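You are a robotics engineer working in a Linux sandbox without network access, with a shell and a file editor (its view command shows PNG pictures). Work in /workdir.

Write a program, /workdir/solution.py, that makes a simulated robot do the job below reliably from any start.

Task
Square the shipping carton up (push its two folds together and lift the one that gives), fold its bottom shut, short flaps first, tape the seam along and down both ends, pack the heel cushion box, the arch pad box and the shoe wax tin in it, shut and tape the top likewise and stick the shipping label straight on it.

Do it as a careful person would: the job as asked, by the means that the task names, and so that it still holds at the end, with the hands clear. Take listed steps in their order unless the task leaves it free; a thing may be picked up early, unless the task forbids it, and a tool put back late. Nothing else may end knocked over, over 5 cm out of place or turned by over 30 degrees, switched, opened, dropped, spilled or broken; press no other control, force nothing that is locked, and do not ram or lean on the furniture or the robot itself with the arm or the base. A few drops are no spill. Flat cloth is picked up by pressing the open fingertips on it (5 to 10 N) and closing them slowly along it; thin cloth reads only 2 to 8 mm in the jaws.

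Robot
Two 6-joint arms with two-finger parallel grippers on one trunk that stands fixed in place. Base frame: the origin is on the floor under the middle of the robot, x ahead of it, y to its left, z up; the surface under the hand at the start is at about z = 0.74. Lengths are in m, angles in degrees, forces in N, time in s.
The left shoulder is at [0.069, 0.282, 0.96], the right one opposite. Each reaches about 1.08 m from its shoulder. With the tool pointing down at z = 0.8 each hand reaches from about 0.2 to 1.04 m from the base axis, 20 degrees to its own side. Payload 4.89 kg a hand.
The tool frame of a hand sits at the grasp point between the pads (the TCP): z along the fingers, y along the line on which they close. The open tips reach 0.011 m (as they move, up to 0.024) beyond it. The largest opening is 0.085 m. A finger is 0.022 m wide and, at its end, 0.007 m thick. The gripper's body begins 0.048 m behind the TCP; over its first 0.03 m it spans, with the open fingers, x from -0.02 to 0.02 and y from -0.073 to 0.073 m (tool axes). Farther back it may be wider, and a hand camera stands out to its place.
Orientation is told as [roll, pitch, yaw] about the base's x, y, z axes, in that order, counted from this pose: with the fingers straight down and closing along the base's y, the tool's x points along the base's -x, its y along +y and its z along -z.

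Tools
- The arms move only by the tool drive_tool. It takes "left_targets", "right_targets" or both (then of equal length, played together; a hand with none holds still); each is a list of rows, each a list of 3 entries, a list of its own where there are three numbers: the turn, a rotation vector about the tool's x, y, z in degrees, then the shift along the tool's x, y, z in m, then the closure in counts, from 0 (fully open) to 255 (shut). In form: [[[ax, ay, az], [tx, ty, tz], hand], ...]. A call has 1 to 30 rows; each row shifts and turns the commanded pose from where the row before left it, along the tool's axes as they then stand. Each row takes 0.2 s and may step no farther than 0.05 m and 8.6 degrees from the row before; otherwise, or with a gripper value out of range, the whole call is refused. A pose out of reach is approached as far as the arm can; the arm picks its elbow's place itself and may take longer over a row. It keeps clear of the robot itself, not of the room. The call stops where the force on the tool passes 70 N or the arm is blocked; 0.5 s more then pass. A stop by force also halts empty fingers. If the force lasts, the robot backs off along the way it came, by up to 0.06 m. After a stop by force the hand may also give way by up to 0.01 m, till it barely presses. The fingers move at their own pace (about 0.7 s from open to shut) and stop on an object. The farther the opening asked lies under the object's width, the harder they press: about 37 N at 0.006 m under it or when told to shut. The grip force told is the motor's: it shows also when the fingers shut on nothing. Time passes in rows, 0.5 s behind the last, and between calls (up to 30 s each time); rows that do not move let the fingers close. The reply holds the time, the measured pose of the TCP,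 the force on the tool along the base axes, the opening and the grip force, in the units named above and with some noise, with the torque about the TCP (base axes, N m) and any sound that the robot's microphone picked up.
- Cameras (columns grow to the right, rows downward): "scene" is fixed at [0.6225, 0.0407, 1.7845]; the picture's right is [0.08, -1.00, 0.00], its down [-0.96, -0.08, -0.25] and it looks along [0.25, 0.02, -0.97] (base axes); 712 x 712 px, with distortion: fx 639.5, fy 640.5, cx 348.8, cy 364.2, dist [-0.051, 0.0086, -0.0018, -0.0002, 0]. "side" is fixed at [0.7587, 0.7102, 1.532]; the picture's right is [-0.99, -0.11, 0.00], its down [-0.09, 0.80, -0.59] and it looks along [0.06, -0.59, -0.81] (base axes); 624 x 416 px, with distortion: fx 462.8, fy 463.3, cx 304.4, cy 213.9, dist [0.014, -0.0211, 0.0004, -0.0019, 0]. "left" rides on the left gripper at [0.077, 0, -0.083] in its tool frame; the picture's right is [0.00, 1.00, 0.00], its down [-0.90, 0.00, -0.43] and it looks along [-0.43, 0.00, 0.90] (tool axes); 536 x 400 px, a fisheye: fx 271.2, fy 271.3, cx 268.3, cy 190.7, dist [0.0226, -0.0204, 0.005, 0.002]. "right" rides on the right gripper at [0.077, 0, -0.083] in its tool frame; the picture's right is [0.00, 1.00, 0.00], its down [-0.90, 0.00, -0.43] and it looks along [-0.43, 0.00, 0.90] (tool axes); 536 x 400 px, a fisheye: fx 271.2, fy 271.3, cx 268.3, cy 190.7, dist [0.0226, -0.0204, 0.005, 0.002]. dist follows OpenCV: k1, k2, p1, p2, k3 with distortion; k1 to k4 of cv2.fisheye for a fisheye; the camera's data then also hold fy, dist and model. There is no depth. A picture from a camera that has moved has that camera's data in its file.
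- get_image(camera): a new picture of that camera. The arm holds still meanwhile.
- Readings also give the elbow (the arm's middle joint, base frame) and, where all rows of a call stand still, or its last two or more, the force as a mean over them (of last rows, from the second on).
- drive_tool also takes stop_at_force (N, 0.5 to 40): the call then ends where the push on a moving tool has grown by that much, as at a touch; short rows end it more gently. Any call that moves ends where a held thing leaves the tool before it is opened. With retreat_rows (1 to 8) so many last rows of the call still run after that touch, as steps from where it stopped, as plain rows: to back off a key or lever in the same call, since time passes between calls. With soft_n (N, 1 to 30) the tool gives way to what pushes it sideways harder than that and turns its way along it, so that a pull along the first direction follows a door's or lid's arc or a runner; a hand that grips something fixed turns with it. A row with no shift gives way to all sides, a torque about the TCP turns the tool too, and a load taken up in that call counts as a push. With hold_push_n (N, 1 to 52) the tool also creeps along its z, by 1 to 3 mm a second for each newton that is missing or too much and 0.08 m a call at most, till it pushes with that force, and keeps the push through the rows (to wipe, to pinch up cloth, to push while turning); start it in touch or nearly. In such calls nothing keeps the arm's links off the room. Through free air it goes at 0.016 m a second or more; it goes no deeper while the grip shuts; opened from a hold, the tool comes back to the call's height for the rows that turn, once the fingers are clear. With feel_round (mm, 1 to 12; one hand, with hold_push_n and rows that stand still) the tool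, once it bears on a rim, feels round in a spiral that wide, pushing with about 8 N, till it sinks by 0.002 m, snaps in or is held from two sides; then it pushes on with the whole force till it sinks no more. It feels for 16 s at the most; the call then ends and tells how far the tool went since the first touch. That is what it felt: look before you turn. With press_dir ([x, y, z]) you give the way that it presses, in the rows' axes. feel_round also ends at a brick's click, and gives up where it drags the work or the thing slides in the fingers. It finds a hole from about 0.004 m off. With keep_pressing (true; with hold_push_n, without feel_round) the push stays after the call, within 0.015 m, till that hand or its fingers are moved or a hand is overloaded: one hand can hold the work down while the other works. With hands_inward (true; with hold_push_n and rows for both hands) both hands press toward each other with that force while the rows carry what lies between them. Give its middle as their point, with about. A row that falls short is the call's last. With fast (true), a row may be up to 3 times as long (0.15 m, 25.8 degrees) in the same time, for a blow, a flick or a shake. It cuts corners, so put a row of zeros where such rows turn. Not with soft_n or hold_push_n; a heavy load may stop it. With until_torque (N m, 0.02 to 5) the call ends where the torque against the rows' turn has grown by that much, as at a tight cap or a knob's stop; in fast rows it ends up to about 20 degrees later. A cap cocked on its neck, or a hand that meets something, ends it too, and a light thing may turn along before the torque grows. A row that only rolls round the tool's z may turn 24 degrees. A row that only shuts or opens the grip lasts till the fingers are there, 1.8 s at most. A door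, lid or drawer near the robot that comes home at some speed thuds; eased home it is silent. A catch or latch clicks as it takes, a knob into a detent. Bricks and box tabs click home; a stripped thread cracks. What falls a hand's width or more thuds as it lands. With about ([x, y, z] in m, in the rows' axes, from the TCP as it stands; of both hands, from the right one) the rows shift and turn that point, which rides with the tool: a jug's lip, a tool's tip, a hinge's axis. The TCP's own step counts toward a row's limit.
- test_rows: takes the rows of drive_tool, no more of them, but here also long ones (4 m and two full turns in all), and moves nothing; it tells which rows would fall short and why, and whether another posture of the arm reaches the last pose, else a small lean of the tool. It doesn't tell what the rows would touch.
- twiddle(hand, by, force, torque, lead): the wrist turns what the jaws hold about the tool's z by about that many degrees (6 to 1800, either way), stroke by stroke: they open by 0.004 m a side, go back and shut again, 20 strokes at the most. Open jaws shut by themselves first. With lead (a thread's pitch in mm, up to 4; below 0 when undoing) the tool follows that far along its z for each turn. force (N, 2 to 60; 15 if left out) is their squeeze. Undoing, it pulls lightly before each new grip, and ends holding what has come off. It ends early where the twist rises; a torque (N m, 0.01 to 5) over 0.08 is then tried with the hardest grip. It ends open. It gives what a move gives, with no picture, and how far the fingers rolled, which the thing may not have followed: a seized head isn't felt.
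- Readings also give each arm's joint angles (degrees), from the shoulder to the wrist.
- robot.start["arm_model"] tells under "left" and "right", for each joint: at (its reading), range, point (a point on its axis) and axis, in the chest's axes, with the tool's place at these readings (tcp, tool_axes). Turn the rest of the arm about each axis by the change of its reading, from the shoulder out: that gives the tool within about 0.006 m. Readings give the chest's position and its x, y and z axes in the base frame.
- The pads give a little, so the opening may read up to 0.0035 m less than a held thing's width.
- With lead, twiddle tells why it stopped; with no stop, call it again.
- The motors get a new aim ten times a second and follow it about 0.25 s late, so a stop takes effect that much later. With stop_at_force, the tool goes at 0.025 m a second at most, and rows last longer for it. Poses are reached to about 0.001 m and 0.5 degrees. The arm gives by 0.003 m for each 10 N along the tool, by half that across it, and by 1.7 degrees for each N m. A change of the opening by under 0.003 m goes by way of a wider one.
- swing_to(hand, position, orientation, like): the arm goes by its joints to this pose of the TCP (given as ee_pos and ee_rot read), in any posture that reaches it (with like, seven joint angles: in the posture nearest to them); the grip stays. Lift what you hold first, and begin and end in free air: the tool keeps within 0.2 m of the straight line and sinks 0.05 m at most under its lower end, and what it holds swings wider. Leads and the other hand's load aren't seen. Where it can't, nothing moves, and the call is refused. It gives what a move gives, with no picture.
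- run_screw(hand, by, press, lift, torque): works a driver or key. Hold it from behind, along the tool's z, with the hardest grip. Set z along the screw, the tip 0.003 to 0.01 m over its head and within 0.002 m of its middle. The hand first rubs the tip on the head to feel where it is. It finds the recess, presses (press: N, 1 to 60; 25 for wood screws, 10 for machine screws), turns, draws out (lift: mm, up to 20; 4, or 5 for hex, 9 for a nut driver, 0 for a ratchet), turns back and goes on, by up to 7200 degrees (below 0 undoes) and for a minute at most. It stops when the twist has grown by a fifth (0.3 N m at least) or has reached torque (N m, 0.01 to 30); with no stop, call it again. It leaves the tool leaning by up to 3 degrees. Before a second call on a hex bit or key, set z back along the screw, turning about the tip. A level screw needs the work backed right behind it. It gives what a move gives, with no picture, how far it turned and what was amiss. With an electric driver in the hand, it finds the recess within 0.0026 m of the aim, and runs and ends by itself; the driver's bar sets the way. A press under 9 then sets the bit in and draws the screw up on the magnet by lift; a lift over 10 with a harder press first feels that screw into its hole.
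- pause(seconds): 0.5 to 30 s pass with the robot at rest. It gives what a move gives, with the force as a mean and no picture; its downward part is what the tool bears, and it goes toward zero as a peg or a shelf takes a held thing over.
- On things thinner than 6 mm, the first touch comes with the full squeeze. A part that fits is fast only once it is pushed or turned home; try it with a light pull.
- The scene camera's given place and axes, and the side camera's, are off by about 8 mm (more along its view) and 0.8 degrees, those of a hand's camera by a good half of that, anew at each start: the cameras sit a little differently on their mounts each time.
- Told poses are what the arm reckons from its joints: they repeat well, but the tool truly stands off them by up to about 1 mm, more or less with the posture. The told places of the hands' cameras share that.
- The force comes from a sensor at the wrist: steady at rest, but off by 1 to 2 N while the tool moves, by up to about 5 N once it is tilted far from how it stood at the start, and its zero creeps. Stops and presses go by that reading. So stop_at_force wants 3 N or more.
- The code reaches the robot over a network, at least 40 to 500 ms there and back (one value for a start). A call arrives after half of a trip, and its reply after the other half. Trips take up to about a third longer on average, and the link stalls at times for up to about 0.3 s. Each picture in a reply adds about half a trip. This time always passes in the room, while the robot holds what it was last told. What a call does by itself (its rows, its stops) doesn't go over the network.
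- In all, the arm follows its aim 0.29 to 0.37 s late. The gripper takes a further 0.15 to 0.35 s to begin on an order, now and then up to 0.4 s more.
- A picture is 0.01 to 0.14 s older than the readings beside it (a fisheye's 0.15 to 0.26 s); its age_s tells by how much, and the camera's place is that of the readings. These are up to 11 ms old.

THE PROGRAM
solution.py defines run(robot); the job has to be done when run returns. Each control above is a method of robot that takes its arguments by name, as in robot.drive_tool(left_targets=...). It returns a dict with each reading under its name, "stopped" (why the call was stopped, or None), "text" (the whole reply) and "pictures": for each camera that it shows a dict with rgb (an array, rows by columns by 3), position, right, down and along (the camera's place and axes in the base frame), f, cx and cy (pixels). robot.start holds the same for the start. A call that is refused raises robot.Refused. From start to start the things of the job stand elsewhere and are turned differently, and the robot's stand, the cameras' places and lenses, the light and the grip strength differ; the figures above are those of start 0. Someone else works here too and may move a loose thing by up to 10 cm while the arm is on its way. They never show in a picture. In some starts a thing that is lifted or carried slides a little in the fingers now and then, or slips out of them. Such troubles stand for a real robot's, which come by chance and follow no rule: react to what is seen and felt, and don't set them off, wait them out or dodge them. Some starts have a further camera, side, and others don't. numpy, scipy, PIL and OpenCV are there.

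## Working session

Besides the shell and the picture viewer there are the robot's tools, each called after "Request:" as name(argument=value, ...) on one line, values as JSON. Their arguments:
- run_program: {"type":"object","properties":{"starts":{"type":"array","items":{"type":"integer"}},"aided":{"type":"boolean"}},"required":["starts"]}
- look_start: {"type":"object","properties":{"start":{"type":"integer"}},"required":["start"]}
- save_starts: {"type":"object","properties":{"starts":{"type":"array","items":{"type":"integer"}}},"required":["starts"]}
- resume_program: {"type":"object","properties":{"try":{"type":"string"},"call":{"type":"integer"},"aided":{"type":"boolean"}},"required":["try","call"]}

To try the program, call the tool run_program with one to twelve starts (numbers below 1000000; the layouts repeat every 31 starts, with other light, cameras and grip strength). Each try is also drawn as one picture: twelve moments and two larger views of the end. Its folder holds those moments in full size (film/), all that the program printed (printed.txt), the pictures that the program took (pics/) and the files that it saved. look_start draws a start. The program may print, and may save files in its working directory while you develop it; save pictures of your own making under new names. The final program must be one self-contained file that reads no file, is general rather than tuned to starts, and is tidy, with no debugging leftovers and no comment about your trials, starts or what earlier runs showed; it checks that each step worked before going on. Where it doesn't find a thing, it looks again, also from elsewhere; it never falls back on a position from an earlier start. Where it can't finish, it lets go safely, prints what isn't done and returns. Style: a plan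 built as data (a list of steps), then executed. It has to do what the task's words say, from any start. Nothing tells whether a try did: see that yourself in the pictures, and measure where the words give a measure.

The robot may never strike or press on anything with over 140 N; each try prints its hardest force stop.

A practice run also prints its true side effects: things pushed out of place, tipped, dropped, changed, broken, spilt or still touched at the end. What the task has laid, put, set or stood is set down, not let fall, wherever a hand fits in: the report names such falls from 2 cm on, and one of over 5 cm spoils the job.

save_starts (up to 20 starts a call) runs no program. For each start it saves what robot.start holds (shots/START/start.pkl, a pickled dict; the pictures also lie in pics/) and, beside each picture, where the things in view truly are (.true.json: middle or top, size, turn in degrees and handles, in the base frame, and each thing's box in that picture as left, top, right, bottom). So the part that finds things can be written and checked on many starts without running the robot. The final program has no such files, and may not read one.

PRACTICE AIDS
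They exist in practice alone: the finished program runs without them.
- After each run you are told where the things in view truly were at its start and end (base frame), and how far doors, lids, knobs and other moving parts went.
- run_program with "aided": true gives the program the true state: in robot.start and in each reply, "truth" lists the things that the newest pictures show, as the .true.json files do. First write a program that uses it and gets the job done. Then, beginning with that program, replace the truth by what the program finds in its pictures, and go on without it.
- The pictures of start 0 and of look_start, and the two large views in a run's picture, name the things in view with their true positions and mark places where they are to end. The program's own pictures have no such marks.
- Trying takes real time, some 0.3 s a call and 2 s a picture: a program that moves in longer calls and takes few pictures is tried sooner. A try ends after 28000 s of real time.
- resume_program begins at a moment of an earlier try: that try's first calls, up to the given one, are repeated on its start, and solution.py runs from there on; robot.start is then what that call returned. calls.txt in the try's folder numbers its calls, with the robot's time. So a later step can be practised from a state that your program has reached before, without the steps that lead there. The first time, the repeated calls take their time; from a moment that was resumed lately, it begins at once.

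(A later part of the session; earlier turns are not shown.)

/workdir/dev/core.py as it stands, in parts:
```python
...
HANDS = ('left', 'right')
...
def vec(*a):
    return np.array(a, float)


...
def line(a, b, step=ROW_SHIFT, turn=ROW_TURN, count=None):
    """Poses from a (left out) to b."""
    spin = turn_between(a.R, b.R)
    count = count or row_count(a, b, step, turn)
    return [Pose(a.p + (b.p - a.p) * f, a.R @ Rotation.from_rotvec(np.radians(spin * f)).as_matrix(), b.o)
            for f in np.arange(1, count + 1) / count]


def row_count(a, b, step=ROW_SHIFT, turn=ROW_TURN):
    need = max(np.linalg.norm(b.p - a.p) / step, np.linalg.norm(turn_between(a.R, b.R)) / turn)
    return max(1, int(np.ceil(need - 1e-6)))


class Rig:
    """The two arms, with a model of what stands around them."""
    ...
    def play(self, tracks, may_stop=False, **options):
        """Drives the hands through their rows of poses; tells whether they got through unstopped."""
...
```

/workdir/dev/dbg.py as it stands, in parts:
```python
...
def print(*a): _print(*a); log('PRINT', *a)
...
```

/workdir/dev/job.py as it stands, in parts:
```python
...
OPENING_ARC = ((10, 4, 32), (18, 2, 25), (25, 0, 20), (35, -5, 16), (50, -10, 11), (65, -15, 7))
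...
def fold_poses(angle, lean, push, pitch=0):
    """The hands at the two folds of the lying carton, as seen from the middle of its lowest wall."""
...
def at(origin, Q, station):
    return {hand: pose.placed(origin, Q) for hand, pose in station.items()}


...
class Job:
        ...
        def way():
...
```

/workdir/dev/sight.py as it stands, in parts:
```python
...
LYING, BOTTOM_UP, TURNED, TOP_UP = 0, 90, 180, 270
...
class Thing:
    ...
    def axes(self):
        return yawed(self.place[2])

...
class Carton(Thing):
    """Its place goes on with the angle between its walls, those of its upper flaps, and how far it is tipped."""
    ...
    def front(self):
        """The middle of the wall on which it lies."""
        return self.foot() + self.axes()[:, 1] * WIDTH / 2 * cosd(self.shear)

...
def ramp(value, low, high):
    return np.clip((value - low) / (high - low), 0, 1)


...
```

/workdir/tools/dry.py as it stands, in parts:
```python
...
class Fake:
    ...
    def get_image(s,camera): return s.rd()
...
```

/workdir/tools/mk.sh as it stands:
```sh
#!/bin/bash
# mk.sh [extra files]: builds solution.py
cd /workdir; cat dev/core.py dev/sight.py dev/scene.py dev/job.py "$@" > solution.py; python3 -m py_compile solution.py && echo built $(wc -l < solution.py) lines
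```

```bash
cd /workdir; cat /tmp/dryall.txt | grep -v "^== " | cut -c1-170 | awk '{k=$0; gsub(/-?[0-9.]+/,"",k); c[k]++; if(c[k]<=2) print}' | head -40; echo; cut -c1-260 runs/037_start20/log.txt | sed -n 1,75p
```

```text
   !! tape the bottom | take 1495  {'r-tape gun': 0.0001}
   !! pack the heel cushion box | pack 1696  {'l-carton': -0.0}
   !! pack the heel cushion box | set_down 1539  {'l-carton': -0.0}
   !! tape the top | take 1495  {'r-tape gun': 0.0001}
   !! put the gun back | put_back 1552 travel {'r-carton': 0.0005}
   !! peel the label off the feeder | peel_label 1720  {'r-label feeder': 0.0004}
   !! tape the bottom | take 1495  {'r-tape gun': 0.0001}
   !! pack the heel cushion box | pack 1696  {'l-carton': -0.0}
   !! pack the heel cushion box | set_down 1539  {'l-carton': -0.0}
   !! tape the top | take 1495  {'r-tape gun': 0.0001}
   !! put the gun back | put_back 1552 travel {'r-carton': 0.0014}
   !! peel the label off the feeder | peel_label 1720  {'r-label feeder': 0.0004}
      choose stick the label on [ 0. -8.  0.] 0.007
      choose stick the label on [ 0. -8.  0.] 0.007
   !! turn its top seam to the gun | carry 1404 travel {'r-carton': -0.0029}

== step 0 find the things on the bench after call 0 rss 98
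  1   2.1 survey:1110/tr[6] |l 642 323 1134 F0.2 0.2 -0.1 o85.1 |r 642 -263 1134 F0.0 0.4 -0.1 o85.1
  6   7.6 survey:1116/tr[10] |l 778 174 1048 F-0.7 -0.6 0.0 o85.1 |r 679 -16 1048 F0.0 -0.7 0.2 o85.1
 10  11.9 survey:1116/tr[8] |l 680 84 1048 F0.2 -0.2 -0.7 o85.1 |r 779 -107 1048 F-0.3 -0.2 0.7 o85.1
   loc#0 tape gun 934.7 -184.4 94.6 | sh 0.87 fm 58 n 358 fits 3 cpu 3.2 | err -1.7 1.9 0.6
   loc#1 label fee 726.8 -262.8 -4.1 75.0 | sh 0.99 fm 92 n 287 fits 3 cpu 1.1 | err 0.8 -0.8 -0.1
   loc#2 heel cush 863.4 338.0 78.7 9.0 | sh 0.90 fm 58 n 313 fits 3 cpu 1.5 | err 2.4 -0.0 -1.3
   loc#3 arch pad  783.9 351.8 79.4 9.0 | sh 0.81 fm 39 n 300 fits 3 cpu 1.4 | err 1.9 -0.2 -0.6
   loc#4 shoe wax  705.6 365.9 0.0 9.0 | sh 0.85 fm 90 n 366 fits 3 cpu 0.5 | err 1.6 -0.1 0.0
   loc#5 order boa 785.7 352.0 79.6 | sh 0.88 fm 112 n 441 fits 3 cpu 0.5
== step 1 make room at the folds of the carton after call 13 rss 205
 14  29.1 make_room:1294/tr/ap[23] |l 821 187 860 F0.4 0.9 0.3 o52.5 |r 805 -113 860 F0.1 -0.2 0.7 o52.5
   loc#6 carton 813.7 36.8 -3.0 2.3 0.0 0.0 0.0 | sh 0.93 fm 86 n 288 fits 1 cpu 0.1
 19  33.0 make_room:1296[2] |l 822 187 786 F0.9 -0.2 -0.3 o52.5 |r 806 -113 785 F-0.1 0.3 0.7 o52.5
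 20  37.1 make_room:1297[16] |l 753 195 770 F5.7 0.9 10.2 o53.6 |r 753 -106 772 F5.3 -1.1 12.8 o53.6
 21  38.3 make_room:1298[3] |l 751 196 783 F1.7 1.5 -3.4 o52.5 |r 752 -106 782 F2.6 -0.5 -3.9 o52.2 STOP in row 3 (left hand): the held thing left the tool; 
 22  39.6 make_room:1298[2] |l 747 194 862 F-0.2 0.6 -1.0 o52.5 |r 746 -104 862 F-0.1 0.0 -0.3 o52.5
 23  45.0 make_room:1300/tr/fi[20] |l 608 124 1016 F0.1 -0.4 0.0 o85.1 |r 654 -85 1016 F0.2 -0.3 -0.2 o85.1
   SYNC left -4.3 0.1 -0.0 -0.0 -0.6 -0.0
   SYNC right -5.1 0.5 0.7 0.5 -0.3 -0.1
   loc#7 carton 754.1 45.0 -0.1 2.3 0.0 0.0 0.0 | sh 0.99 fm 227 n 575 fits 1 cpu 0.2
== step 2 push the folds together and lift one after call 27 rss 244
 28  53.4 open_up:1325/tr/ap[19] |l 742 262 872 F0.0 0.4 -0.1 o52.5 |r 754 -172 873 F-0.3 0.5 0.3 o52.5
   loc#8 carton 754.6 43.8 0.1 2.3 0.0 0.0 0.0 | sh 0.94 fm 92 n 285 fits 1 cpu 0.2
 33  56.9 open_up:1329[2] |l 742 260 783 F0.2 0.1 -0.1 o52.5 |r 755 -173 783 F-0.2 -0.3 1.1 o52.5
 34  59.7 open_up:1333[10] |l 742 255 762 F-0.6 5.6 -0.1 o52.5 |r 754 -167 793 F0.2 -4.1 -0.9 o52.5
 35  62.0 open_up:1334[7] |l 743 255 763 F-1.1 30.7 0.4 o52.5 |r 757 -166 790 F0.6 -32.0 2.2 o52.5
 36  65.6 open_up:1335[16] |l 744 265 762 F-2.3 4.3 3.3 o52.5 |r 760 -121 915 F0.6 -3.8 1.0 o52.5 STOP in row 15 (right hand): the force on the tool passed
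FAILURE a move was stopped in row 15 (right hand): the force on the tool passed its limit at 82 N (the readings are from after the stop) [('open_up', 1335), ('move', 326), ('play', 312), ('require', 1982), ('require', 26)]
PRINT Trouble while trying to push the folds together and lift one: a move was stopped in row 15 (right hand): the force on the tool passed its limit at 82 N (the readings are from after the stop).
 38  68.5 free_hands:1784[4] |l 743 264 821 F-0.2 3.7 -2.0 o52.5
 39  74.7 recover:1796/tr/fi[24] |l 700 195 1016 F-0.8 -0.2 0.7 o85.1 |r 740 -116 1016 F-0.5 -0.3 -0.1 o85.1 heard: thud
   SYNC left 0.1 2.0 -0.0 0.2 -0.6 0.1
   SYNC right -0.4 -1.5 0.7 0.1 -1.3 0.1
   NOTFOUND#9 carton 754.6 43.8 0.1 2.3 0.0 0.0 0.0 | sh 0.35 fm 10 n 443 fits 11 cpu 2.2 | err 54.1 -31.7 -21.9 -12.4 0.0 0.0 btf=-1 fbf=1 ftf=1 ltf=-1 lw=15 rbf=1 z762 tilt11 BAD
 44  82.2 recover:1796/tr/fi[11] |l 596 30 1016 F0.8 -0.1 0.1 o85.1 |r 809 -106 1016 F-0.4 -0.4 0.1 o85.1
   NOTFOUND#10 carton 754.6 43.8 0.1 2.3 0.0 0.0 0.0 | sh 0.34 fm 30 n 467 fits 11 cpu 2.2 | err 54.1 -31.7 -21.9 -12.4 0.0 0.0 btf=-1 fbf=1 lw=15 rbf=1 rtf=1 z762 tilt11 BAD
   NOTFOUND#11 carton 754.6 43.8 0.1 2.3 0.0 0.0 0.0 | sh 0.27 fm 49 n 492 fits 3 cpu 1.2 | err 54.1 -31.7 -21.9 -12.4 0.0 0.0 btf=-1 fbf=1 lw=15 rbf=1 rtf=1 z762 tilt11 BAD
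 49  91.7 recover:1796/tr/fi[15] |l 783 200 1016 F-0.4 -0.4 0.1 o85.1 |r 809 -106 1016 F-0.7 -0.7 0.0 o85.1
   NOTFOUND#12 carton 754.6 43.8 0.1 2.3 0.0 0.0 0.0 | sh 0.40 fm 86 n 521 fits 11 cpu 2.2 | err 54.1 -31.7 -21.9 -12.4 0.0 0.0 btf=-1 ftf=1 ltf=-1 lw=15 rtf=1 z762 tilt11 BAD
   NOTFOUND#13 carton 754.6 43.8 0.1 2.3 0.0 0.0 0.0 | sh 0.41 fm 90 n 525 fits 3 cpu 1.2 | err 54.1 -31.7 -21.9 -12.4 0.0 0.0 btf=-1 ftf=1 ltf=-1 lw=15 rtf=1 z762 tilt11 BAD
PRINT Trouble while trying to make room at the folds of the carton: the carton is not to be seen.
 55 102.4 recover:1796/tr/fi[15] |l 596 30 1016 F1.0 0.0 0.1 o85.1 |r 809 -106 1016 F-0.3 -0.5 0.2 o85.1
   NOTFOUND#14 carton 754.6 43.8 0.1 2.3 0.0 0.0 0.0 | sh 0.34 fm 26 n 467 fits 11 cpu 2.2 | err 54.1 -31.7 -21.9 -12.4 0.0 0.0 btf=-1 fbf=1 lw=15 rbf=1 rtf=1 z762 tilt11 BAD
 60 110.8 recover:1796/tr/fi[15] |l 782 201 1016 F-1.1 1.1 -0.2 o85.1 |r 809 -106 1016 F-0.8 -0.2 -0.1 o85.1
   NOTFOUND#15 carton 754.6 43.8 0.1 2.3 0.0 0.0 0.0 | sh 0.34 fm 33 n 490 fits 11 cpu 2.5 | err 54.1 -31.7 -21.9 -12.4 0.0 0.0 btf=-1 ftf=1 ltf=-1 lw=15 rtf=1 z762 tilt11 BAD
   NOTFOUND#16 carton 754.6 43.8 0.1 2.3 0.0 0.0 0.0 | sh 0.40 fm 83 n 526 fits 3 cpu 1.4 | err 54.1 -31.7 -21.9 -12.4 0.0 0.0 btf=-1 ftf=1 ltf=-1 lw=15 rtf=1 z762 tilt11 BAD
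 65 120.0 recover:1796/tr/fi[10] |l 617 123 1016 F0.6 -0.2 0.7 o85.1 |r 663 -87 1016 F0.5 -0.2 0.1 o85.1
   loc#17 carton 702.9 77.7 21.7 4.5 0.0 0.0 0.0 | sh 0.50 fm 89 n 500 fits 11 cpu 2.7 | err 2.4 2.2 -0.2 -10.2 0.0 0.0 btf=-1 fbf=1 ftf=1 ltf=-1 lw=15 rbf=1 z762 tilt11 BAD
   NOTFOUND#18 order boa 785.7 352.0 79.6 | sh 0.58 fm 32 n 158 fits 4 cpu 0.5 | err 1.7 -1.0 -0.4
== step 1 make room at the folds of the carton after call 69 rss 246
 70 131.2 make_room:1294/tr/ap[17] |l 647 217 861 F0.1 0.1 -0.1 o52.5 |r 758 -62 860 F-0.3 -0.4 0.4 o52.5
   NOTFOUND#19 carton 702.9 77.7 21.7 4.5 0.0 0.0 0.0 | sh 0.34 fm 33 n 278 fits 4 cpu 1.1 | err 2.4 2.2 -0.2 -10.2 0.0 0.0 btf=-1 fbf=1 ftf=1 ltf=-1 lw=15 z762 tilt11 BAD
FAILURE the carton is no longer where it was [('make_room', 1294), ('approach', 1095)]
PRINT Trouble while trying to make room at the folds of the carton: the carton is no longer where it was.
 76 142.1 recover:1796/tr/fi[25] |l 730 235 1020 F0.0 -0.2 0.2 o85.1 |r 757 -72 1019 F-0.5 -0.5 -0.2 o85.1
   NOTFOUND#20 carton 702.9 77.7 21.7 4.5 0.0 0.0 0.0 | sh 0.40 fm 80 n 505 fits 11 cpu 3.0 | err 2.4 2.2 -0.2 -10.2 0.0 0.0 btf=-1 fbf=1 ftf=1 ltf=-1 lw=15 rbf=1 rtf=1 z762 tilt11 BAD
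 81 150.4 recover:1796/tr/fi[10] |l 565 158 1020 F0.4 0.2 -0.1 o85.1 |r 612 -53 1020 F-0.2 -0.6 0.1 o85.1
   loc#21 carton 703.2 77.4 21.5 4.5 0.0 0.0 0.0 | sh 0.52 fm 111 n 592 fits 11 cpu 2.7 | err 2.7 1.9 -0.4 -10.2 0.0 0.0 btf=-1 fbf=1 ftf=1 ltf=-1 lw=15 rbf=1 z762 tilt11 BAD
== step 1 make room at the folds of the carton after call 85 rss 246
 86 161.2 make_room:1294/tr/ap[17] |l 648 217 861 F0.4 -0.7 -0.8 o52.5 |r 758 -62 860 F-0.4 -0.6 0.7 o52.5
   NOTFOUND#22 carton 703.2 77.4 21.5 4.5 0.0 0.0 0.0 | sh 0.32 fm 33 n 277 fits 4 cpu 1.2 | err 2.7 1.9 -0.4 -10.2 0.0 0.0 btf=-1 fbf=1 ftf=1 ltf=-1 lw=15 rbf=1 z762 tilt11 BAD
FAILURE the carton is no longer where it was [('make_room', 1294), ('approach', 1095)]
PRINT Trouble while trying to make room at the folds of the carton: the carton is no longer where it was.
 92 170.6 recover:1796/tr/fi[17] |l 565 157 1020 F0.2 0.5 -0.5 o85.1 |r 612 -53 1019 F0.4 -0.4 0.1 o85.1
   loc#23 carton 703.2 77.5 21.5 4.6 0.0 0.0 0.0 | sh 0.50 fm 111 n 591 fits 11 cpu 2.7 | err 2.7 2.0 -0.4 -10.1 0.0 0.0 btf=-1 fbf=1 ftf=1 ltf=-1 lw=15 rbf=1 z762 tilt11 BAD
== step 1 make room at the folds of the carton after call 96 rss 246
 97 181.4 make_room:1294/tr/ap[17] |l 648 217 861 F-0.8 -0.9 0.0 o52.5 |r 758 -63 860 F0.0 -0.4 0.3 o52.5
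   NOTFOUND#24 carton 703.2 77.5 21.5 4.6 0.0 0.0 0.0 | sh 0.32 fm 31 n 277 fits 4 cpu 1.2 | err 2.7 2.0 -0.4 -10.1 0.0 0.0 btf=-1 fbf=1 ftf=1 ltf=-1 lw=15 rbf=1 z762 tilt11 BAD
FAILURE the carton is no longer where it was [('make_room', 1294), ('approach', 1095)]
PRINT Trouble while trying to make room at the folds of the carton: the carton is no longer where it was.
103 191.8 recover:1796/tr/fi[21] |l 648 227 1020 F0.0 -0.5 -0.4 o85.1 |r 690 -82 1019 F-0.2 -0.6 -0.2 o85.1
   NOTFOUND#25 carton 703.2 77.5 21.5 4.6 0.0 0.0 0.0 | sh 0.37 fm 15 n 447 fits 11 cpu 2.8 | err 2.7 2.0 -0.4 -10.1 0.0 0.0 btf=-1 fbf=1 ftf=1 ltf=-1 lw=15 rbf=1 z762 tilt11 BAD
108 200.0 recover:1796/tr/fi[11] |l 545 63 1020 F-0.4 -0.6 -0.1 o85.1 |r 758 -73 1019 F-0.5 -0.9 0.1 o85.1
   NOTFOUND#26 carton 703.2 77.5 21.5 4.6 0.0 0.0 0.0 | sh 0.31 fm 27 n 458 fits 11 cpu 2.7 | err 2.7 2.0 -0.4 -10.1 0.0 0.0 btf=-1 fbf=1 ftf=1 ltf=-1 lw=15 rbf=1 rtf=1 z762 tilt11 BAD
```

View /workdir/runs/037_start20/film.png

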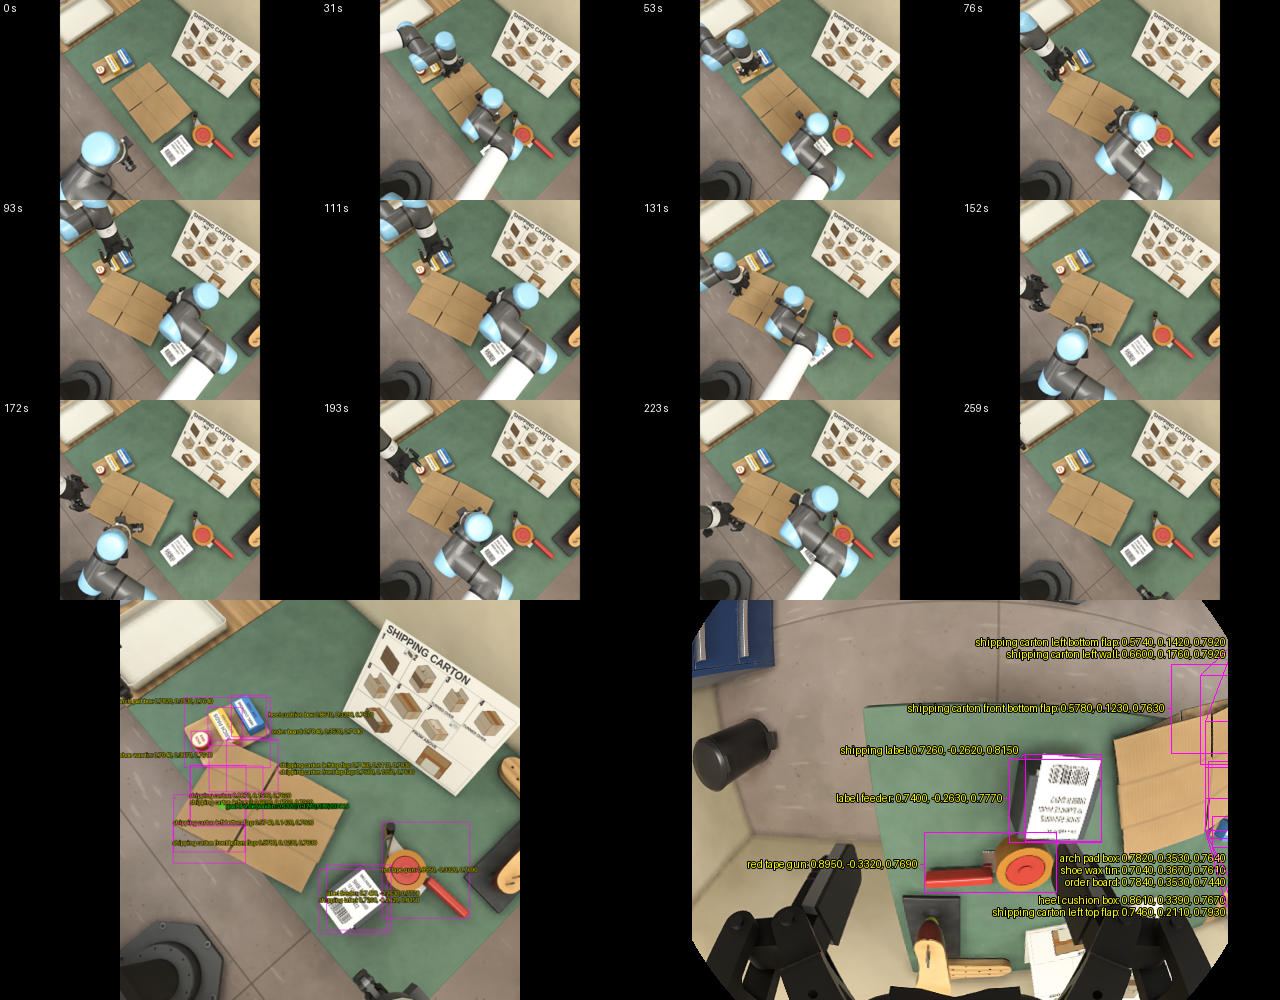

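```bash
cd /workdir && grep -a -A32 "== step 2" runs/037_start27/log.txt | cut -c1-230 | head -48; for d in runs/*start20 runs/*start51; do echo $d; grep -a "open_up" $d/log.txt | cut -c1-170 | head -7; done; grep -a "open_up" runs/037_start18/log.txt runs/037_start16/log.txt | cut -c1-190
```

```text
== step 2 push the folds together and lift one after call 27 rss 244
 28  59.6 open_up:1325/tr/ap[19] |l 757 208 870 F-0.2 -0.5 -0.1 o52.4 |r 770 -226 872 F0.4 0.8 1.0 o52.4
   loc#9 carton 770.0 -7.9 0.1 2.0 0.0 0.0 0.0 | sh 0.94 fm 144 n 340 fits 1 cpu 0.1
 33  64.4 open_up:1329[2] |l 758 208 780 F0.1 0.0 0.0 o52.4 |r 771 -225 782 F0.3 1.0 0.2 o52.0
 34  67.4 open_up:1333[10] |l 758 203 761 F0.4 5.7 0.4 o52.4 |r 770 -219 793 F0.5 -4.3 -0.1 o52.4
 35  69.9 open_up:1334[7] |l 758 202 761 F-1.1 29.1 1.0 o52.4 |r 772 -217 791 F-0.1 -30.6 3.6 o52.4
 36  74.1 open_up:1335[16] |l 758 184 761 F0.0 4.2 0.2 o52.4 |r 770 -131 924 F-0.2 -5.0 4.8 o52.4
 37  78.0 open_up:1336[0] |l 758 184 761 F-0.3 5.0 0.0 o52.4 |r 770 -131 924 F-0.4 -4.9 4.3 o52.4
 38  80.5 open_up:1337[8] |l 758 188 790 F0.1 -0.1 -0.4 o52.4 |r 771 -231 855 F-0.2 0.1 0.9 o52.4
 39  86.0 open_up:1340/tr/fi[19] |l 631 56 1037 F0.6 -0.7 -0.5 o85.3 |r 678 -154 1038 F1.2 1.6 -0.4 o85.3
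   SYNC left -1.1 0.6 -1.4 0.2 -0.2 0.2
   loc#10 carton 769.8 -23.4 0.1 17.6 0.0 0.0 0.0 | sh 0.90 fm 175 n 525 fits 8 cpu 1.3 | err -0.7 -0.4 -0.1 -0.0 0.0 0.0 lw=18 z742 tilt0
== step 3 set the carton square after call 43 rss 244
 44  96.6 set_square:1357/tr/ap[19] |l 567 36 807 F0.9 -0.6 0.1 o0.0 |r 764 -241 871 F-0.8 0.6 -0.1 o0.0
   loc#12 carton 769.9 -23.1 0.0 17.6 0.0 0.0 0.0 | sh 0.74 fm 116 n 482 fits 4 cpu 0.9 | err -0.6 -0.1 -0.2 -0.0 0.0 0.0 lw=18 z742 tilt0
 49 102.8 set_square:1358[4] |l 623 37 773 F1.0 -0.7 0.5 o0.0 |r 764 -240 839 F-2.7 2.0 5.1 o0.0 STOP in row 4 (right hand): the force on the tool passed 
FAILURE a move was stopped in row 4 (right hand): the force on the tool passed its limit at 75 N (the readings are from after the stop) [('set_square', 1358), ('move', 326), ('play', 312), ('require', 1982), ('require', 26)]
PRINT Trouble while trying to set the carton square: a move was stopped in row 4 (right hand): the force on the tool passed its limit at 75 N (the readings are from after the stop).
 51 106.0 free_hands:1784[4] |l 590 36 815 F1.2 -0.6 0.0 o10.0 |r 752 -239 896 F-0.8 0.7 -0.4 o10.0
 52 112.5 recover:1796/tr/fi[24] |l 716 126 1039 F-0.2 -0.4 -0.4 o84.8 |r 756 -181 1038 F1.5 0.6 -0.1 o84.8
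   loc#13 carton 770.0 -22.3 -0.6 17.7 0.0 0.0 0.0 | sh 0.96 fm 190 n 561 fits 8 cpu 1.3 | err -0.5 0.2 0.2 0.1 0.0 0.0 lw=18 z742 tilt0
== step 3 set the carton square after call 56 rss 244
 57 124.3 set_square:1357/tr/ap[24] |l 567 39 806 F0.4 -0.6 0.4 o0.0 |r 762 -239 870 F-0.3 0.5 -0.2 o0.0
   loc#15 carton 770.2 -22.3 -0.8 17.7 0.0 0.0 0.0 | sh 0.78 fm 117 n 468 fits 1 cpu 0.2 | err -0.3 0.2 -0.0 0.1 0.0 0.0 lw=18 z742 tilt0
 62 129.4 set_square:1358[4] |l 627 39 771 F0.2 -0.7 0.9 o0.0 |r 761 -236 800 F-0.3 0.8 0.3 o0.0
 63 131.0 set_square:1360[3] |l 627 39 766 F0.1 -0.1 9.9 o0.0
 64 135.8 set_square:1361[19] |r 764 46 888 F-1.6 -0.7 0.7 o0.0
 65 144.7 set_square:1362[0] |l 627 39 766 F0.3 0.1 10.1 o0.0 |r 764 46 888 F-0.7 -0.3 0.2 o0.0
 66 147.5 set_square:1363[9] |r 762 -156 909 F-1.0 0.9 -0.2 o0.0
 67 149.1 set_square:1364[3] |l 568 40 805 F1.4 -1.0 0.3 o0.0 |r 762 -166 938 F-0.4 0.8 -0.6 o0.0
 68 155.7 set_square:1366/tr/fi[24] |l 718 197 1101 F-0.6 -0.8 -0.4 o84.8 |r 758 -110 1100 F2.0 1.1 -0.2 o85.3
   SYNC right 0.2 1.1 -1.1 0.0 0.1 -0.0
   loc#16 carton 771.4 55.6 -0.5 84.1 0.0 0.0 0.0 | sh 0.92 fm 176 n 520 fits 8 cpu 1.9 | err -0.6 -0.4 0.0 -0.6 0.0 0.0 lw=85 z742 tilt0
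runs/037_start20
 28  53.4 open_up:1325/tr/ap[19] |l 742 262 872 F0.0 0.4 -0.1 o52.5 |r 754 -172 873 F-0.3 0.5 0.3 o52.5
 33  56.9 open_up:1329[2] |l 742 260 783 F0.2 0.1 -0.1 o52.5 |r 755 -173 783 F-0.2 -0.3 1.1 o52.5
 34  59.7 open_up:1333[10] |l 742 255 762 F-0.6 5.6 -0.1 o52.5 |r 754 -167 793 F0.2 -4.1 -0.9 o52.5
 35  62.0 open_up:1334[7] |l 743 255 763 F-1.1 30.7 0.4 o52.5 |r 757 -166 790 F0.6 -32.0 2.2 o52.5
 36  65.6 open_up:1335[16] |l 744 265 762 F-2.3 4.3 3.3 o52.5 |r 760 -121 915 F0.6 -3.8 1.0 o52.5 STOP in row 15 (right hand): the force on the tool passed
FAILURE a move was stopped in row 15 (right hand): the force on the tool passed its limit at 82 N (the readings are from after the stop) [('open_up', 1335), ('move', 326)
runs/034_start51
 28  54.9 open_up:1302/tr/ap[19] |l 756 261 872 F-0.6 0.2 -0.4 o52.6 |r 753 -172 872 F0.1 -0.3 -0.2 o52.6
 33  58.5 open_up:1305[2] |l 757 260 782 F-0.4 -0.4 0.4 o52.6 |r 753 -172 783 F-0.1 0.7 0.1 o52.6
 34  61.3 open_up:1309[10] |l 757 255 762 F0.2 5.0 -0.3 o52.6 |r 753 -166 792 F-0.1 -4.8 -0.5 o52.6
 35  63.5 open_up:1310[7] |l 758 255 762 F-0.3 30.5 -0.3 o52.6 |r 754 -164 790 F-0.6 -30.4 4.0 o52.6
 36  67.6 open_up:1311[16] |l 757 255 761 F-0.5 3.6 -0.4 o52.6 |r 753 -58 922 F0.4 -4.3 0.6 o52.6
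 37  71.3 open_up:1312[0] |l 757 255 761 F-0.4 3.6 -0.2 o52.6 |r 753 -58 923 F-0.4 -4.3 0.0 o52.6
 38  73.7 open_up:1313[8] |l 757 261 792 F-0.3 -1.2 -0.7 o52.6 |r 753 -159 855 F-0.3 0.4 0.2 o52.6
runs/037_start18/log.txt: 28  51.9 open_up:1325/tr/ap[21] |l 761 392 871 F-0.5 0.6 -0.3 o52.4 |r 751 -41 872 F0.0 0.2 -0.6 o52.4
runs/037_start18/log.txt: 33  54.8 open_up:1329[2] |l 761 391 782 F-0.8 -0.2 -0.8 o52.4 |r 752 -41 782 F0.4 0.0 0.2 o52.4
runs/037_start18/log.txt: 34  57.5 open_up:1333[10] |l 762 386 762 F-0.1 7.4 -0.9 o52.4 |r 752 -35 792 F-0.1 -7.2 -0.2 o52.4
runs/037_start18/log.txt: 35  59.8 open_up:1334[7] |l 762 387 762 F0.8 31.0 -1.8 o52.4 |r 754 -32 789 F-1.7 -30.8 3.7 o52.4
runs/037_start18/log.txt: 36  63.8 open_up:1335[16] |l 761 367 761 F0.7 5.1 -2.2 o52.1 |r 755 52 925 F-0.1 -4.0 4.2 o52.7
runs/037_start18/log.txt: 37  67.3 open_up:1336[0] |l 761 367 761 F0.6 4.3 -2.2 o52.1 |r 754 52 925 F0.3 -4.5 4.1 o52.7
runs/037_start18/log.txt: 38  69.7 open_up:1337[8] |l 761 372 791 F0.1 -0.3 -0.3 o52.4 |r 751 -47 856 F0.3 0.4 -0.9 o52.4
runs/037_start18/log.txt: 39  74.8 open_up:1340/tr/fi[19] |l 619 240 1038 F-0.3 -0.8 -0.1 o85.3 |r 665 29 1039 F0.0 -0.5 0.1 o85.3
runs/037_start16/log.txt: 28  49.1 open_up:1325/tr/ap[19] |l 756 159 872 F-0.3 -0.6 0.3 o52.4 |r 759 -275 872 F0.1 -0.6 -0.1 o52.4
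runs/037_start16/log.txt: 33  51.8 open_up:1329[2] |l 755 160 782 F-0.4 -0.4 0.5 o52.4 |r 762 -275 782 F0.2 0.0 0.4 o52.4
runs/037_start16/log.txt: 34  54.6 open_up:1333[10] |l 756 154 761 F-1.8 4.7 0.1 o52.4 |r 762 -267 792 F-0.1 -4.1 -1.4 o52.4
runs/037_start16/log.txt: 35  56.7 open_up:1334[7] |l 756 154 762 F-1.6 28.5 1.7 o52.4 |r 762 -266 791 F0.8 -29.9 3.5 o52.4
runs/037_start16/log.txt: 36  60.7 open_up:1335[16] |l 755 146 761 F0.0 5.2 -1.6 o52.4 |r 760 -171 925 F-0.8 -5.2 3.5 o52.4
runs/037_start16/log.txt: 37  64.3 open_up:1336[0] |l 755 146 761 F0.1 4.7 -1.6 o52.4 |r 760 -171 925 F-0.1 -5.2 3.0 o52.4
runs/037_start16/log.txt: 38  66.6 open_up:1337[8] |l 755 151 792 F-0.2 -0.5 -0.5 o52.4 |r 761 -270 856 F0.0 0.2 0.1 o52.4
runs/037_start16/log.txt: 39  71.7 open_up:1340/tr/fi[19] |l 620 17 1038 F-0.6 0.4 1.6 o85.2 |r 667 -194 1038 F0.1 -0.1 -0.4 o85.2
```

```bash
cd /workdir && cat dev/dbg.py
```

```text
# ==== development harness (not part of the final program)
import sys, pickle, base64, zlib, time, traceback
from copy import deepcopy
_log = open('log.txt', 'w')
_print = print
def log(*a): _log.write(' '.join(str(v) for v in a) + '\n'); _log.flush()
def print(*a): _print(*a); log('PRINT', *a)
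np.set_printoptions(precision=1, suppress=True, linewidth=200)
FALLBACK = False
RESUME = None
D = dict(n=0, truth={}, views=[], fits=[], states={})
def mm(v): return ' '.join('%.1f' % (x * 1000) for x in v)
def nn(v, f='%.1f'): return ' '.join(f % x for x in v)
def caller():
    f = sys._getframe(2); tag = ''
    while f.f_code.co_name in ('play', 'move', 'travel', 'grip', 'roll', 'lay', 'approach', 'pause', 'shoot', 'find', 'bear_down', '<listcomp>', 'call', '_shoot'):
        if f.f_code.co_name in ('travel', 'grip', 'approach', 'find'): tag += '/' + f.f_code.co_name[:2]
        f = f.f_back
    return '%s:%d%s' % (f.f_code.co_name, f.f_lineno, tag)
class Spy:
    def __init__(s, robot): s.r = robot; s.start = robot.start; s.Refused = robot.Refused
    def __getattr__(s, name):
        def call(**kw):
            who = caller(); l = getattr(s.r, name)(**kw); D['n'] += 1
            if l.get('truth'):
                for t in l['truth']: D['truth'][t['name']] = t
                D['fresh'] = {t['name'] for t in l['truth']} | D.get('fresh', set())
            if name == 'get_image': return l
            D['fresh'] = set()
            hs = [h for h in HANDS if h + '_targets' in kw]
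            if name == 'pause' and kw['seconds'] < 0.6: return l
            out = '%3d %5.1f %s[%d]' % (D['n'], l['t'], who, len(kw[hs[0] + '_targets']) if hs else 0)
            for h in hs or HANDS:
                out += ' |%s %s F%s o%.1f' % (h[0], nn(np.array(l[h + '_ee_pos']) * 1000, '%.0f'), nn(l[h + '_contact_force']), l[h + '_opening'] * 1000)
            if who.startswith(('take', 'tape')) and 'right' in hs: out += ' T%s g%.0f' % (nn(l['right_ft_torque'], '%.2f'), l['right_grip_force'])
            if l.get('stopped'): out += ' STOP ' + str(l['stopped'])[8:60]
            for ln in l['text'].split('\n'):
                if 'heard' in ln or 'reach' in ln: out += ' ' + ln[:150]
            log(out)
            return l
        return call
def true_place(th):
    T = D['truth']
    if isinstance(th, Carton):
        g = lambda n: T.get('shipping carton ' + n)
        if 'shipping carton' not in D['fresh'] or not (g('back wall') and g('left wall') and g('right wall')): return None
        mid = (np.array(T['shipping carton']['centre']) + g('back wall')['centre']) / 2
        a = np.array(g('left wall')['centre']) - g('right wall')['centre']
        end = 'bottom' if th.tipped == BOTTOM_UP else 'top'
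        fl = [np.mean([(g('%s %s flap' % (s, end)) or {'now': np.nan})['now'] for s in ss]) for ss in (('left', 'right'), ('front', 'back'))] if th.is_standing() else [0, 0]
        return np.r_[mid[:2], np.degrees(np.arctan2(-a[0], a[1])), g('left wall')['now'], fl, th.tipped]
    name = {'tape gun': 'red tape gun', 'label feeder': 'shipping label', 'label': 'shipping label'}.get(th.name, th.name)
    if name not in D['fresh']: return None
    t = T[name]; c = np.array(t['centre']); y = t['yaw']
    if isinstance(th, Gun): c = c - yawed(y) @ vec(-0.1425, 0.0515, 0)
    if isinstance(th, Label): y += 90
    if isinstance(th, Feeder) and abs(c[2] - 0.815) > 0.003: return None
    y = th.place[2] + wrap(y - th.place[2], 180 if not isinstance(th, Gun) else 360)
    if isinstance(th, Tin): y = th.place[2]
    return np.r_[c[:2], y, th.place[3:]]
_settle = Rig.settle
def settle(self, hands):
    before = dict(self.aim); _settle(self, hands)
    for h in hands:
        if self.aim[h] is not before[h]: log('   SYNC', h, mm(self.aim[h].p - before[h].p), nn(turn_between(before[h].R, self.aim[h].R)))
Rig.settle = settle
def tell():
    o = []
    for n, t in D['truth'].items():
        if n not in D['fresh']: continue
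        m = n.replace('shipping ', '').replace('carton ', '')
        if 'now' in t:
            if abs(t['now']) > 0.6 and 'back wall' not in m and 'right wall' not in m: o.append('%s=%.0f' % (''.join(w[0] for w in m.split()), t['now']))
        elif n == 'shipping carton': o.append('z%.0f tilt%s' % (t['centre'][2] * 1000, t.get('tilt')))
    return ' '.join(sorted(o))
_View = View.__init__
def _view_init(self, name, picture, arms, fixes, mats):
    self.index = len(D['views'])
    D['views'].append(dict(name=name, call=D['n'], picture={k: v for k, v in picture.items() if k != 'rgb'}, arms=arms.astype(np.float32), mats=dict(mats)))
    _View(self, name, picture, arms, fixes, mats)
View.__init__ = _view_init
_refine = refine
def refine(thing, place, views, others=(), *a, **k):
    fit = _refine(thing, place, views, others, *a, **k)
    D['last'] = D.get('last', []) + [fit]
    if isinstance(thing, Held):
        D['fits'].append(dict(call=D['n'], thing=deepcopy(thing), views=[v.index for v in views], others=others, fixes=deepcopy(views[0].fixes), truth=deepcopy(D['truth'])))
        log('   HELD#%d' % (len(D['fits']) - 1), thing.name, mm(fit.place[:3]), '%.1f share %.2f firm %.0f seen %d' % (fit.place[3], fit.share, fit.firmness, fit.seen))
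    return fit
_locate = Bench.locate
def locate(self, thing, views, *a, **k):
    D['last'] = []; before = thing.place.copy(); c0 = time.process_time()
    rec = dict(call=D['n'], thing=deepcopy(thing), views=[v.index for v in views], others=self.others(thing), fixes=deepcopy(self.fixes), args=(a, k))
    ok = _locate(self, thing, views, *a, **k)
    tp = true_place(thing); rec.update(true=tp, result=thing.place.copy(), ok=ok); D['fits'].append(rec)
    fit = next((f for f in D['last'] if f.place is thing.place), None) or max(D['last'], key=lambda f: f.share)
    out = '   %s#%d %s %s %s | sh %.2f fm %.0f n %d fits %d cpu %.1f' % ('loc' if ok else 'NOTFOUND', len(D['fits']) - 1, thing.name[:9], mm(thing.place[:2]), nn(thing.place[2:] * ([1, 1000] if len(thing.place) == 4 else 1)), fit.share, fit.firmness, fit.seen, len(D['last']), time.process_time() - c0)
    bad = False
    if tp is not None:
        e = thing.place - tp; out += ' | err %s %s' % (mm(e[:2]), nn(e[2:6] if isinstance(thing, Carton) else e[2:3]))
        bad = np.linalg.norm(e[:2]) > 0.007 or abs(e[2]) > 4 or (isinstance(thing, Carton) and (abs(e[3]) > 6 or np.abs(e[4:6]).max() > 25))
        if isinstance(thing, Carton): out += ' ' + tell()
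        if bad: out += ' BAD'
        if FALLBACK and (bad or (not ok and not k.get('region'))): thing.place = tp; ok = True; out += ' ->truth'
    if bad or not ok or isinstance(thing, Carton) or not any(thing is t for t in self.things) or np.linalg.norm(thing.place[:2] - before[:2]) > 0.003: log(out)
    return ok
Bench.locate = locate
_contrast = View.tape_contrast
def _tc(self, points, normal):
    c = _contrast(self, points, normal); D.setdefault('tc', []).append('%s%s' % ('|' * (self.name == 'scene'), '-' if c is None else '%.0f' % (c * 100))); return c
View.tape_contrast = _tc
_require = require
def require(condition, complaint):
    _require(condition, complaint)
_choose = Rig.choose
def choose(self, options, stations, ignore=(), enough=0.02):
    o = _choose(self, options, stations, ignore, enough)
    if not isinstance(o, Pose) and self.leeway(stations(o), ignore) < 0.02: log('      choose', o if not isinstance(o, tuple) else [v for v in o if np.isscalar(v)], '%.3f' % self.leeway(stations(o), ignore))
    return o
Rig.choose = choose
class _P(pickle.Pickler):
    def persistent_id(s, o):
        if isinstance(o, Spy): return 'robot'
        if isinstance(o, View): return 'none'
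        if isinstance(o, type) and globals().get(o.__name__) is o and o.__module__ == Job.__module__: return 'cls:' + o.__name__
        if isinstance(o, dict) and 'pictures' in o and 'left_ee_pos' in o: return 'reading'
def freeze(o):
    import io; b = io.BytesIO(); _P(b).dump(o); return b.getvalue()
def thaw(b, robot=None):
    import io
    class U(pickle.Unpickler):
        def persistent_load(s, i): return None if i == 'none' else robot if i == 'robot' else robot and robot.start if i == 'reading' else globals()[i[4:]]
    return U(io.BytesIO(b)).load()
def dump():
    b = freeze({k: D[k] for k in ('views', 'fits', 'states')}); open('dump.pkl', 'wb').write(b)
def _watched(number, step):
    def action(job, *a):
        D['states'][D['n']] = (number, freeze(job)); dump()
        log('== step', number, step.title, 'after call', D['n'], 'rss', __import__('resource').getrusage(0).ru_maxrss >> 10)
        try: return step.action(job, *a)
        except Exception as e:
            log('FAILURE', e, [(f.name, f.lineno) for f in traceback.extract_tb(e.__traceback__)][1:]); raise
        finally:
            if D.get('tc'): log('   tape', ' '.join(D.pop('tc')))
    return step._replace(action=action)
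PLAN = [_watched(i, s) for i, s in enumerate(PLAN)]
_run, _Job = run, Job.__init__
def run(robot):
    global PLAN
    spy = Spy(robot)
    if RESUME:
        D['n'], number, blob = pickle.loads(zlib.decompress(base64.b64decode(RESUME)))
        def init(self, robot):
            _Job(self, robot); self.__dict__.update(thaw(blob, spy).__dict__); self.bench.calibrate = lambda views: None
        Job.__init__ = init; PLAN = PLAN[number:]
    if globals().get('LAST_STEP'): PLAN = PLAN[:len(PLAN) - (STEPS - 1 - LAST_STEP)]
    try: _run(spy)
    except Exception: log(traceback.format_exc()); raise
    finally: dump()
STEPS = len(PLAN)
```

```bash
cd /workdir && sed -n 34,38p runs/037_start20/calls.txt | cut -c1-400; ls runs/037_start20 runs/037_start20/pics | head -30; ls tools
```

```text
34 59.7 s drive_tool
35 62.0 s drive_tool
36 65.6 s drive_tool
37 66.8 s pause
38 68.5 s drive_tool
runs/037_start20:
calls.txt
dump.pkl
film
film.png
log.txt
pics
printed.txt
solution.py

runs/037_start20/pics:
000_left.json
000_left.png
000_right.json
000_right.png
000_scene.json
000_scene.png
000_side.json
000_side.png
003_scene.json
003_scene.png
004_left.json
004_left.png
005_right.json
005_right.png
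009_left.json
009_left.png
010_right.json
010_right.png
013_left.json
b.sh
brief.sh
cam.py
dd.py
dry.py
dry2.py
dryall.sh
env.py
grid.py
last.sh
lay.py
mk.sh
mont.py
res.py
state.py
tab.py
truth.pkl
truth2.pkl
vt.py
```

```bash
cd /workdir && cat > /tmp/rep.py <<'E'

def run(robot):
    rig = Rig(robot); c = Carton('carton', 0.7546, 0.0438, 0.1, 2.3, 0, 0, LYING); along = {'left': -0.012, 'right': 0}
    def folds(angle, lean, push, pitch=0, shift=0.0, up=0.0):
        poses = fold_poses(angle, lean, push, pitch)
        return at(c.front(), c.axes(), {h: poses[h] + vec(along[h], -shift, up) for h in HANDS})
    arc = [folds(*way, 0, 0.01 * ramp(way[0], 25, 50)) for way in OPENING_ARC]
    rig.aim = dict(arc[0])
    tracks = {h: [arc[0][h]] for h in HANDS}
    for st in arc[1:]:
        n = max(row_count(tracks[h][-1], st[h], 0.012) for h in HANDS)
        for h in HANDS: tracks[h] += line(tracks[h][-1], st[h], count=n)
    def show(i):
        r = rig.reading; p = robot.get_image(camera='side'); robot.get_image(camera='left')
        t = {t['name']: t for t in p.get('truth', [])}
        print(i, *[(np.round(np.array(r[h + '_ee_pos']) * 1000), np.round(r[h + '_contact_force'], 1)) for h in HANDS], r['stopped'], t.get('shipping carton left wall', {}).get('now'), t.get('shipping carton', {}).get('centre'), t.get('shipping carton', {}).get('tilt'))
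    for a, b in ((1, 6), (6, 9), (9, 11), (11, 13), (13, 15)):
        ok = rig.play({h: tracks[h][a:b] for h in HANDS}, may_stop=True); show(b - 1)
        if not ok: break
E
tools/mk.sh /tmp/rep.py
```

```text
built 1885 lines
```

Request:
resume_program(try="037_start20", call=35, aided=true)

```text
start 20: the program ran to its end; ended at 72 s after 15 calls; force stops 1, the hardest at 77 N; side effects: order carton right is still touched; order carton left is still touched; order board is still touched; picture: runs/038_start20/film.png
truly, at the start (base frame, m): shipping carton middle [0.817, 0.128, 0.742], turned -93.0 degrees; heel cushion box middle [0.861, 0.338, 0.767], turned 80.0 degrees; shipping carton inside top [0.773, 0.13, 0.833], turned -93.0 degrees; arch pad box middle [0.782, 0.352, 0.764], turned 80.0 degrees; shoe wax tin middle [0.704, 0.366, 0.761], turned 80.0 degrees; shipping label middle [0.726, -0.262, 0.815], turned -94.0 degrees; shipping carton back bottom flap middle [0.712, -0.047, 0.752], turned to 0.0 degrees (shut 90.0, open 0.0); shipping carton right bottom flap middle [0.715, -0.067, 0.745], turned to -0.0 degrees (shut 90.0, open 0.0); label feeder middle [0.74, -0.263, 0.777], turned -94.0 degrees; shipping carton back wall middle [0.808, -0.052, 0.752], turned to 178.0 degrees (shut 90.0, open 0.0); order board middle [0.784, 0.351, 0.744], turned 80.0 degrees
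truly, at the end (base frame, m): shipping carton middle [0.756, 0.151, 0.783], turned -89.0 degrees; heel cushion box middle [0.861, 0.338, 0.767], turned 80.0 degrees; shipping carton inside top [0.711, 0.185, 0.868], turned -89.0 degrees; arch pad box middle [0.782, 0.352, 0.764], turned 80.0 degrees; shoe wax tin middle [0.704, 0.366, 0.761], turned 80.0 degrees; shipping label middle [0.726, -0.262, 0.815], turned -94.0 degrees; shipping carton left wall middle [0.756, 0.172, 0.782], turned to 2.1 degrees (shut 90.0, open 0.0); order board middle [0.784, 0.351, 0.744], turned 80.0 degrees; shipping carton back wall middle [0.758, -0.012, 0.86], turned to 177.9 degrees (shut 90.0, open 0.0); shipping carton left bottom flap middle [0.663, 0.171, 0.782], turned to 0.0 degrees (shut 90.0, open 0.0); shipping carton right top flap middle [0.85, -0.032, 0.861], turned to 0.0 degrees (shut 90.0, open 0.0); shipping carton left top flap middle [0.848, 0.174, 0.782], turned to 0.0 degrees (shut 90.0, open 0.0); shipping carton right bottom flap middle [0.666, -0.034, 0.861], turned to 0.0 degrees (shut 90.0, open 0.0); shipping carton front bottom flap middle [0.659, 0.15, 0.783], turned to 0.0 degrees (shut 90.0, open 0.0); shipping carton back top flap middle [0.854, -0.011, 0.86], turned to 0.0 degrees (shut 90.0, open 0.0); shipping carton front top flap middle [0.852, 0.152, 0.783], turned to 0.0 degrees (shut 90.0, open 0.0)
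truly, parts that move: shipping carton back bottom flap turns from 90 (shut) to 0 (open) degrees: 0 at the start, 0 to 0 on the way, 0 at the end; shipping carton right bottom flap turns from 90 (shut) to 0 (open) degrees: -0 at the start, -0 to -0 on the way, 0 at the end; shipping carton back wall turns from 90 (shut) to 0 (open) degrees: 178 at the start, 177.9 to 178 on the way, 177.9 at the end; shipping carton left bottom flap turns from 90 (shut) to 0 (open) degrees: 0 at the start, 0 to 0 on the way, 0 at the end; shipping carton front bottom flap turns from 90 (shut) to 0 (open) degrees: 0 at the start, 0 to 0 on the way, 0 at the end; shipping carton left wall turns from 90 (shut) to 0 (open) degrees: 2 at the start, 2 to 2.1 on the way, 2.1 at the end; shipping carton left top flap turns from 90 (shut) to 0 (open) degrees: 0 at the start, 0 to 0 on the way, 0 at the end; shipping carton front top flap turns from 90 (shut) to 0 (open) degrees: 0 at the start, 0 to 0 on the way, 0 at the end
5 (array([743., 259., 762.]), array([-0.9, 28.7, -1. ])) (array([ 756., -155.,  836.]), array([  1.1, -30.7,   5.1])) None 2.1 [0.754, 0.14, 0.761] 10
8 (array([743., 259., 762.]), array([-3.6, 36.6, -0.3])) (array([ 758., -146.,  865.]), array([  1.3, -38. ,   9.2])) None 2.1 [0.754, 0.142, 0.769] 14
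10 (array([743., 260., 762.]), array([-2.2, 41.8,  0.1])) (array([ 758., -138.,  885.]), array([  1. , -48.9,  15. ])) None 2.1 [0.755, 0.144, 0.775] 17
12 (array([743., 261., 762.]), array([-1.3, 49. , -1.3])) (array([ 759., -129.,  906.]), array([  2.3, -57.5,  20.9])) None 2.1 [0.755, 0.148, 0.78] 21
14 (array([743., 264., 762.]), array([-0.6,  2.5,  2.3])) (array([ 760., -122.,  916.]), array([ 0. , -2.5,  1.2])) stopped in row 2 (right hand): the force on the tool passed its limit at 77 N (the readings are from after the stop); the commanded pose is now the measured one 2.1 [0.756, 0.151, 0.783] 22
```

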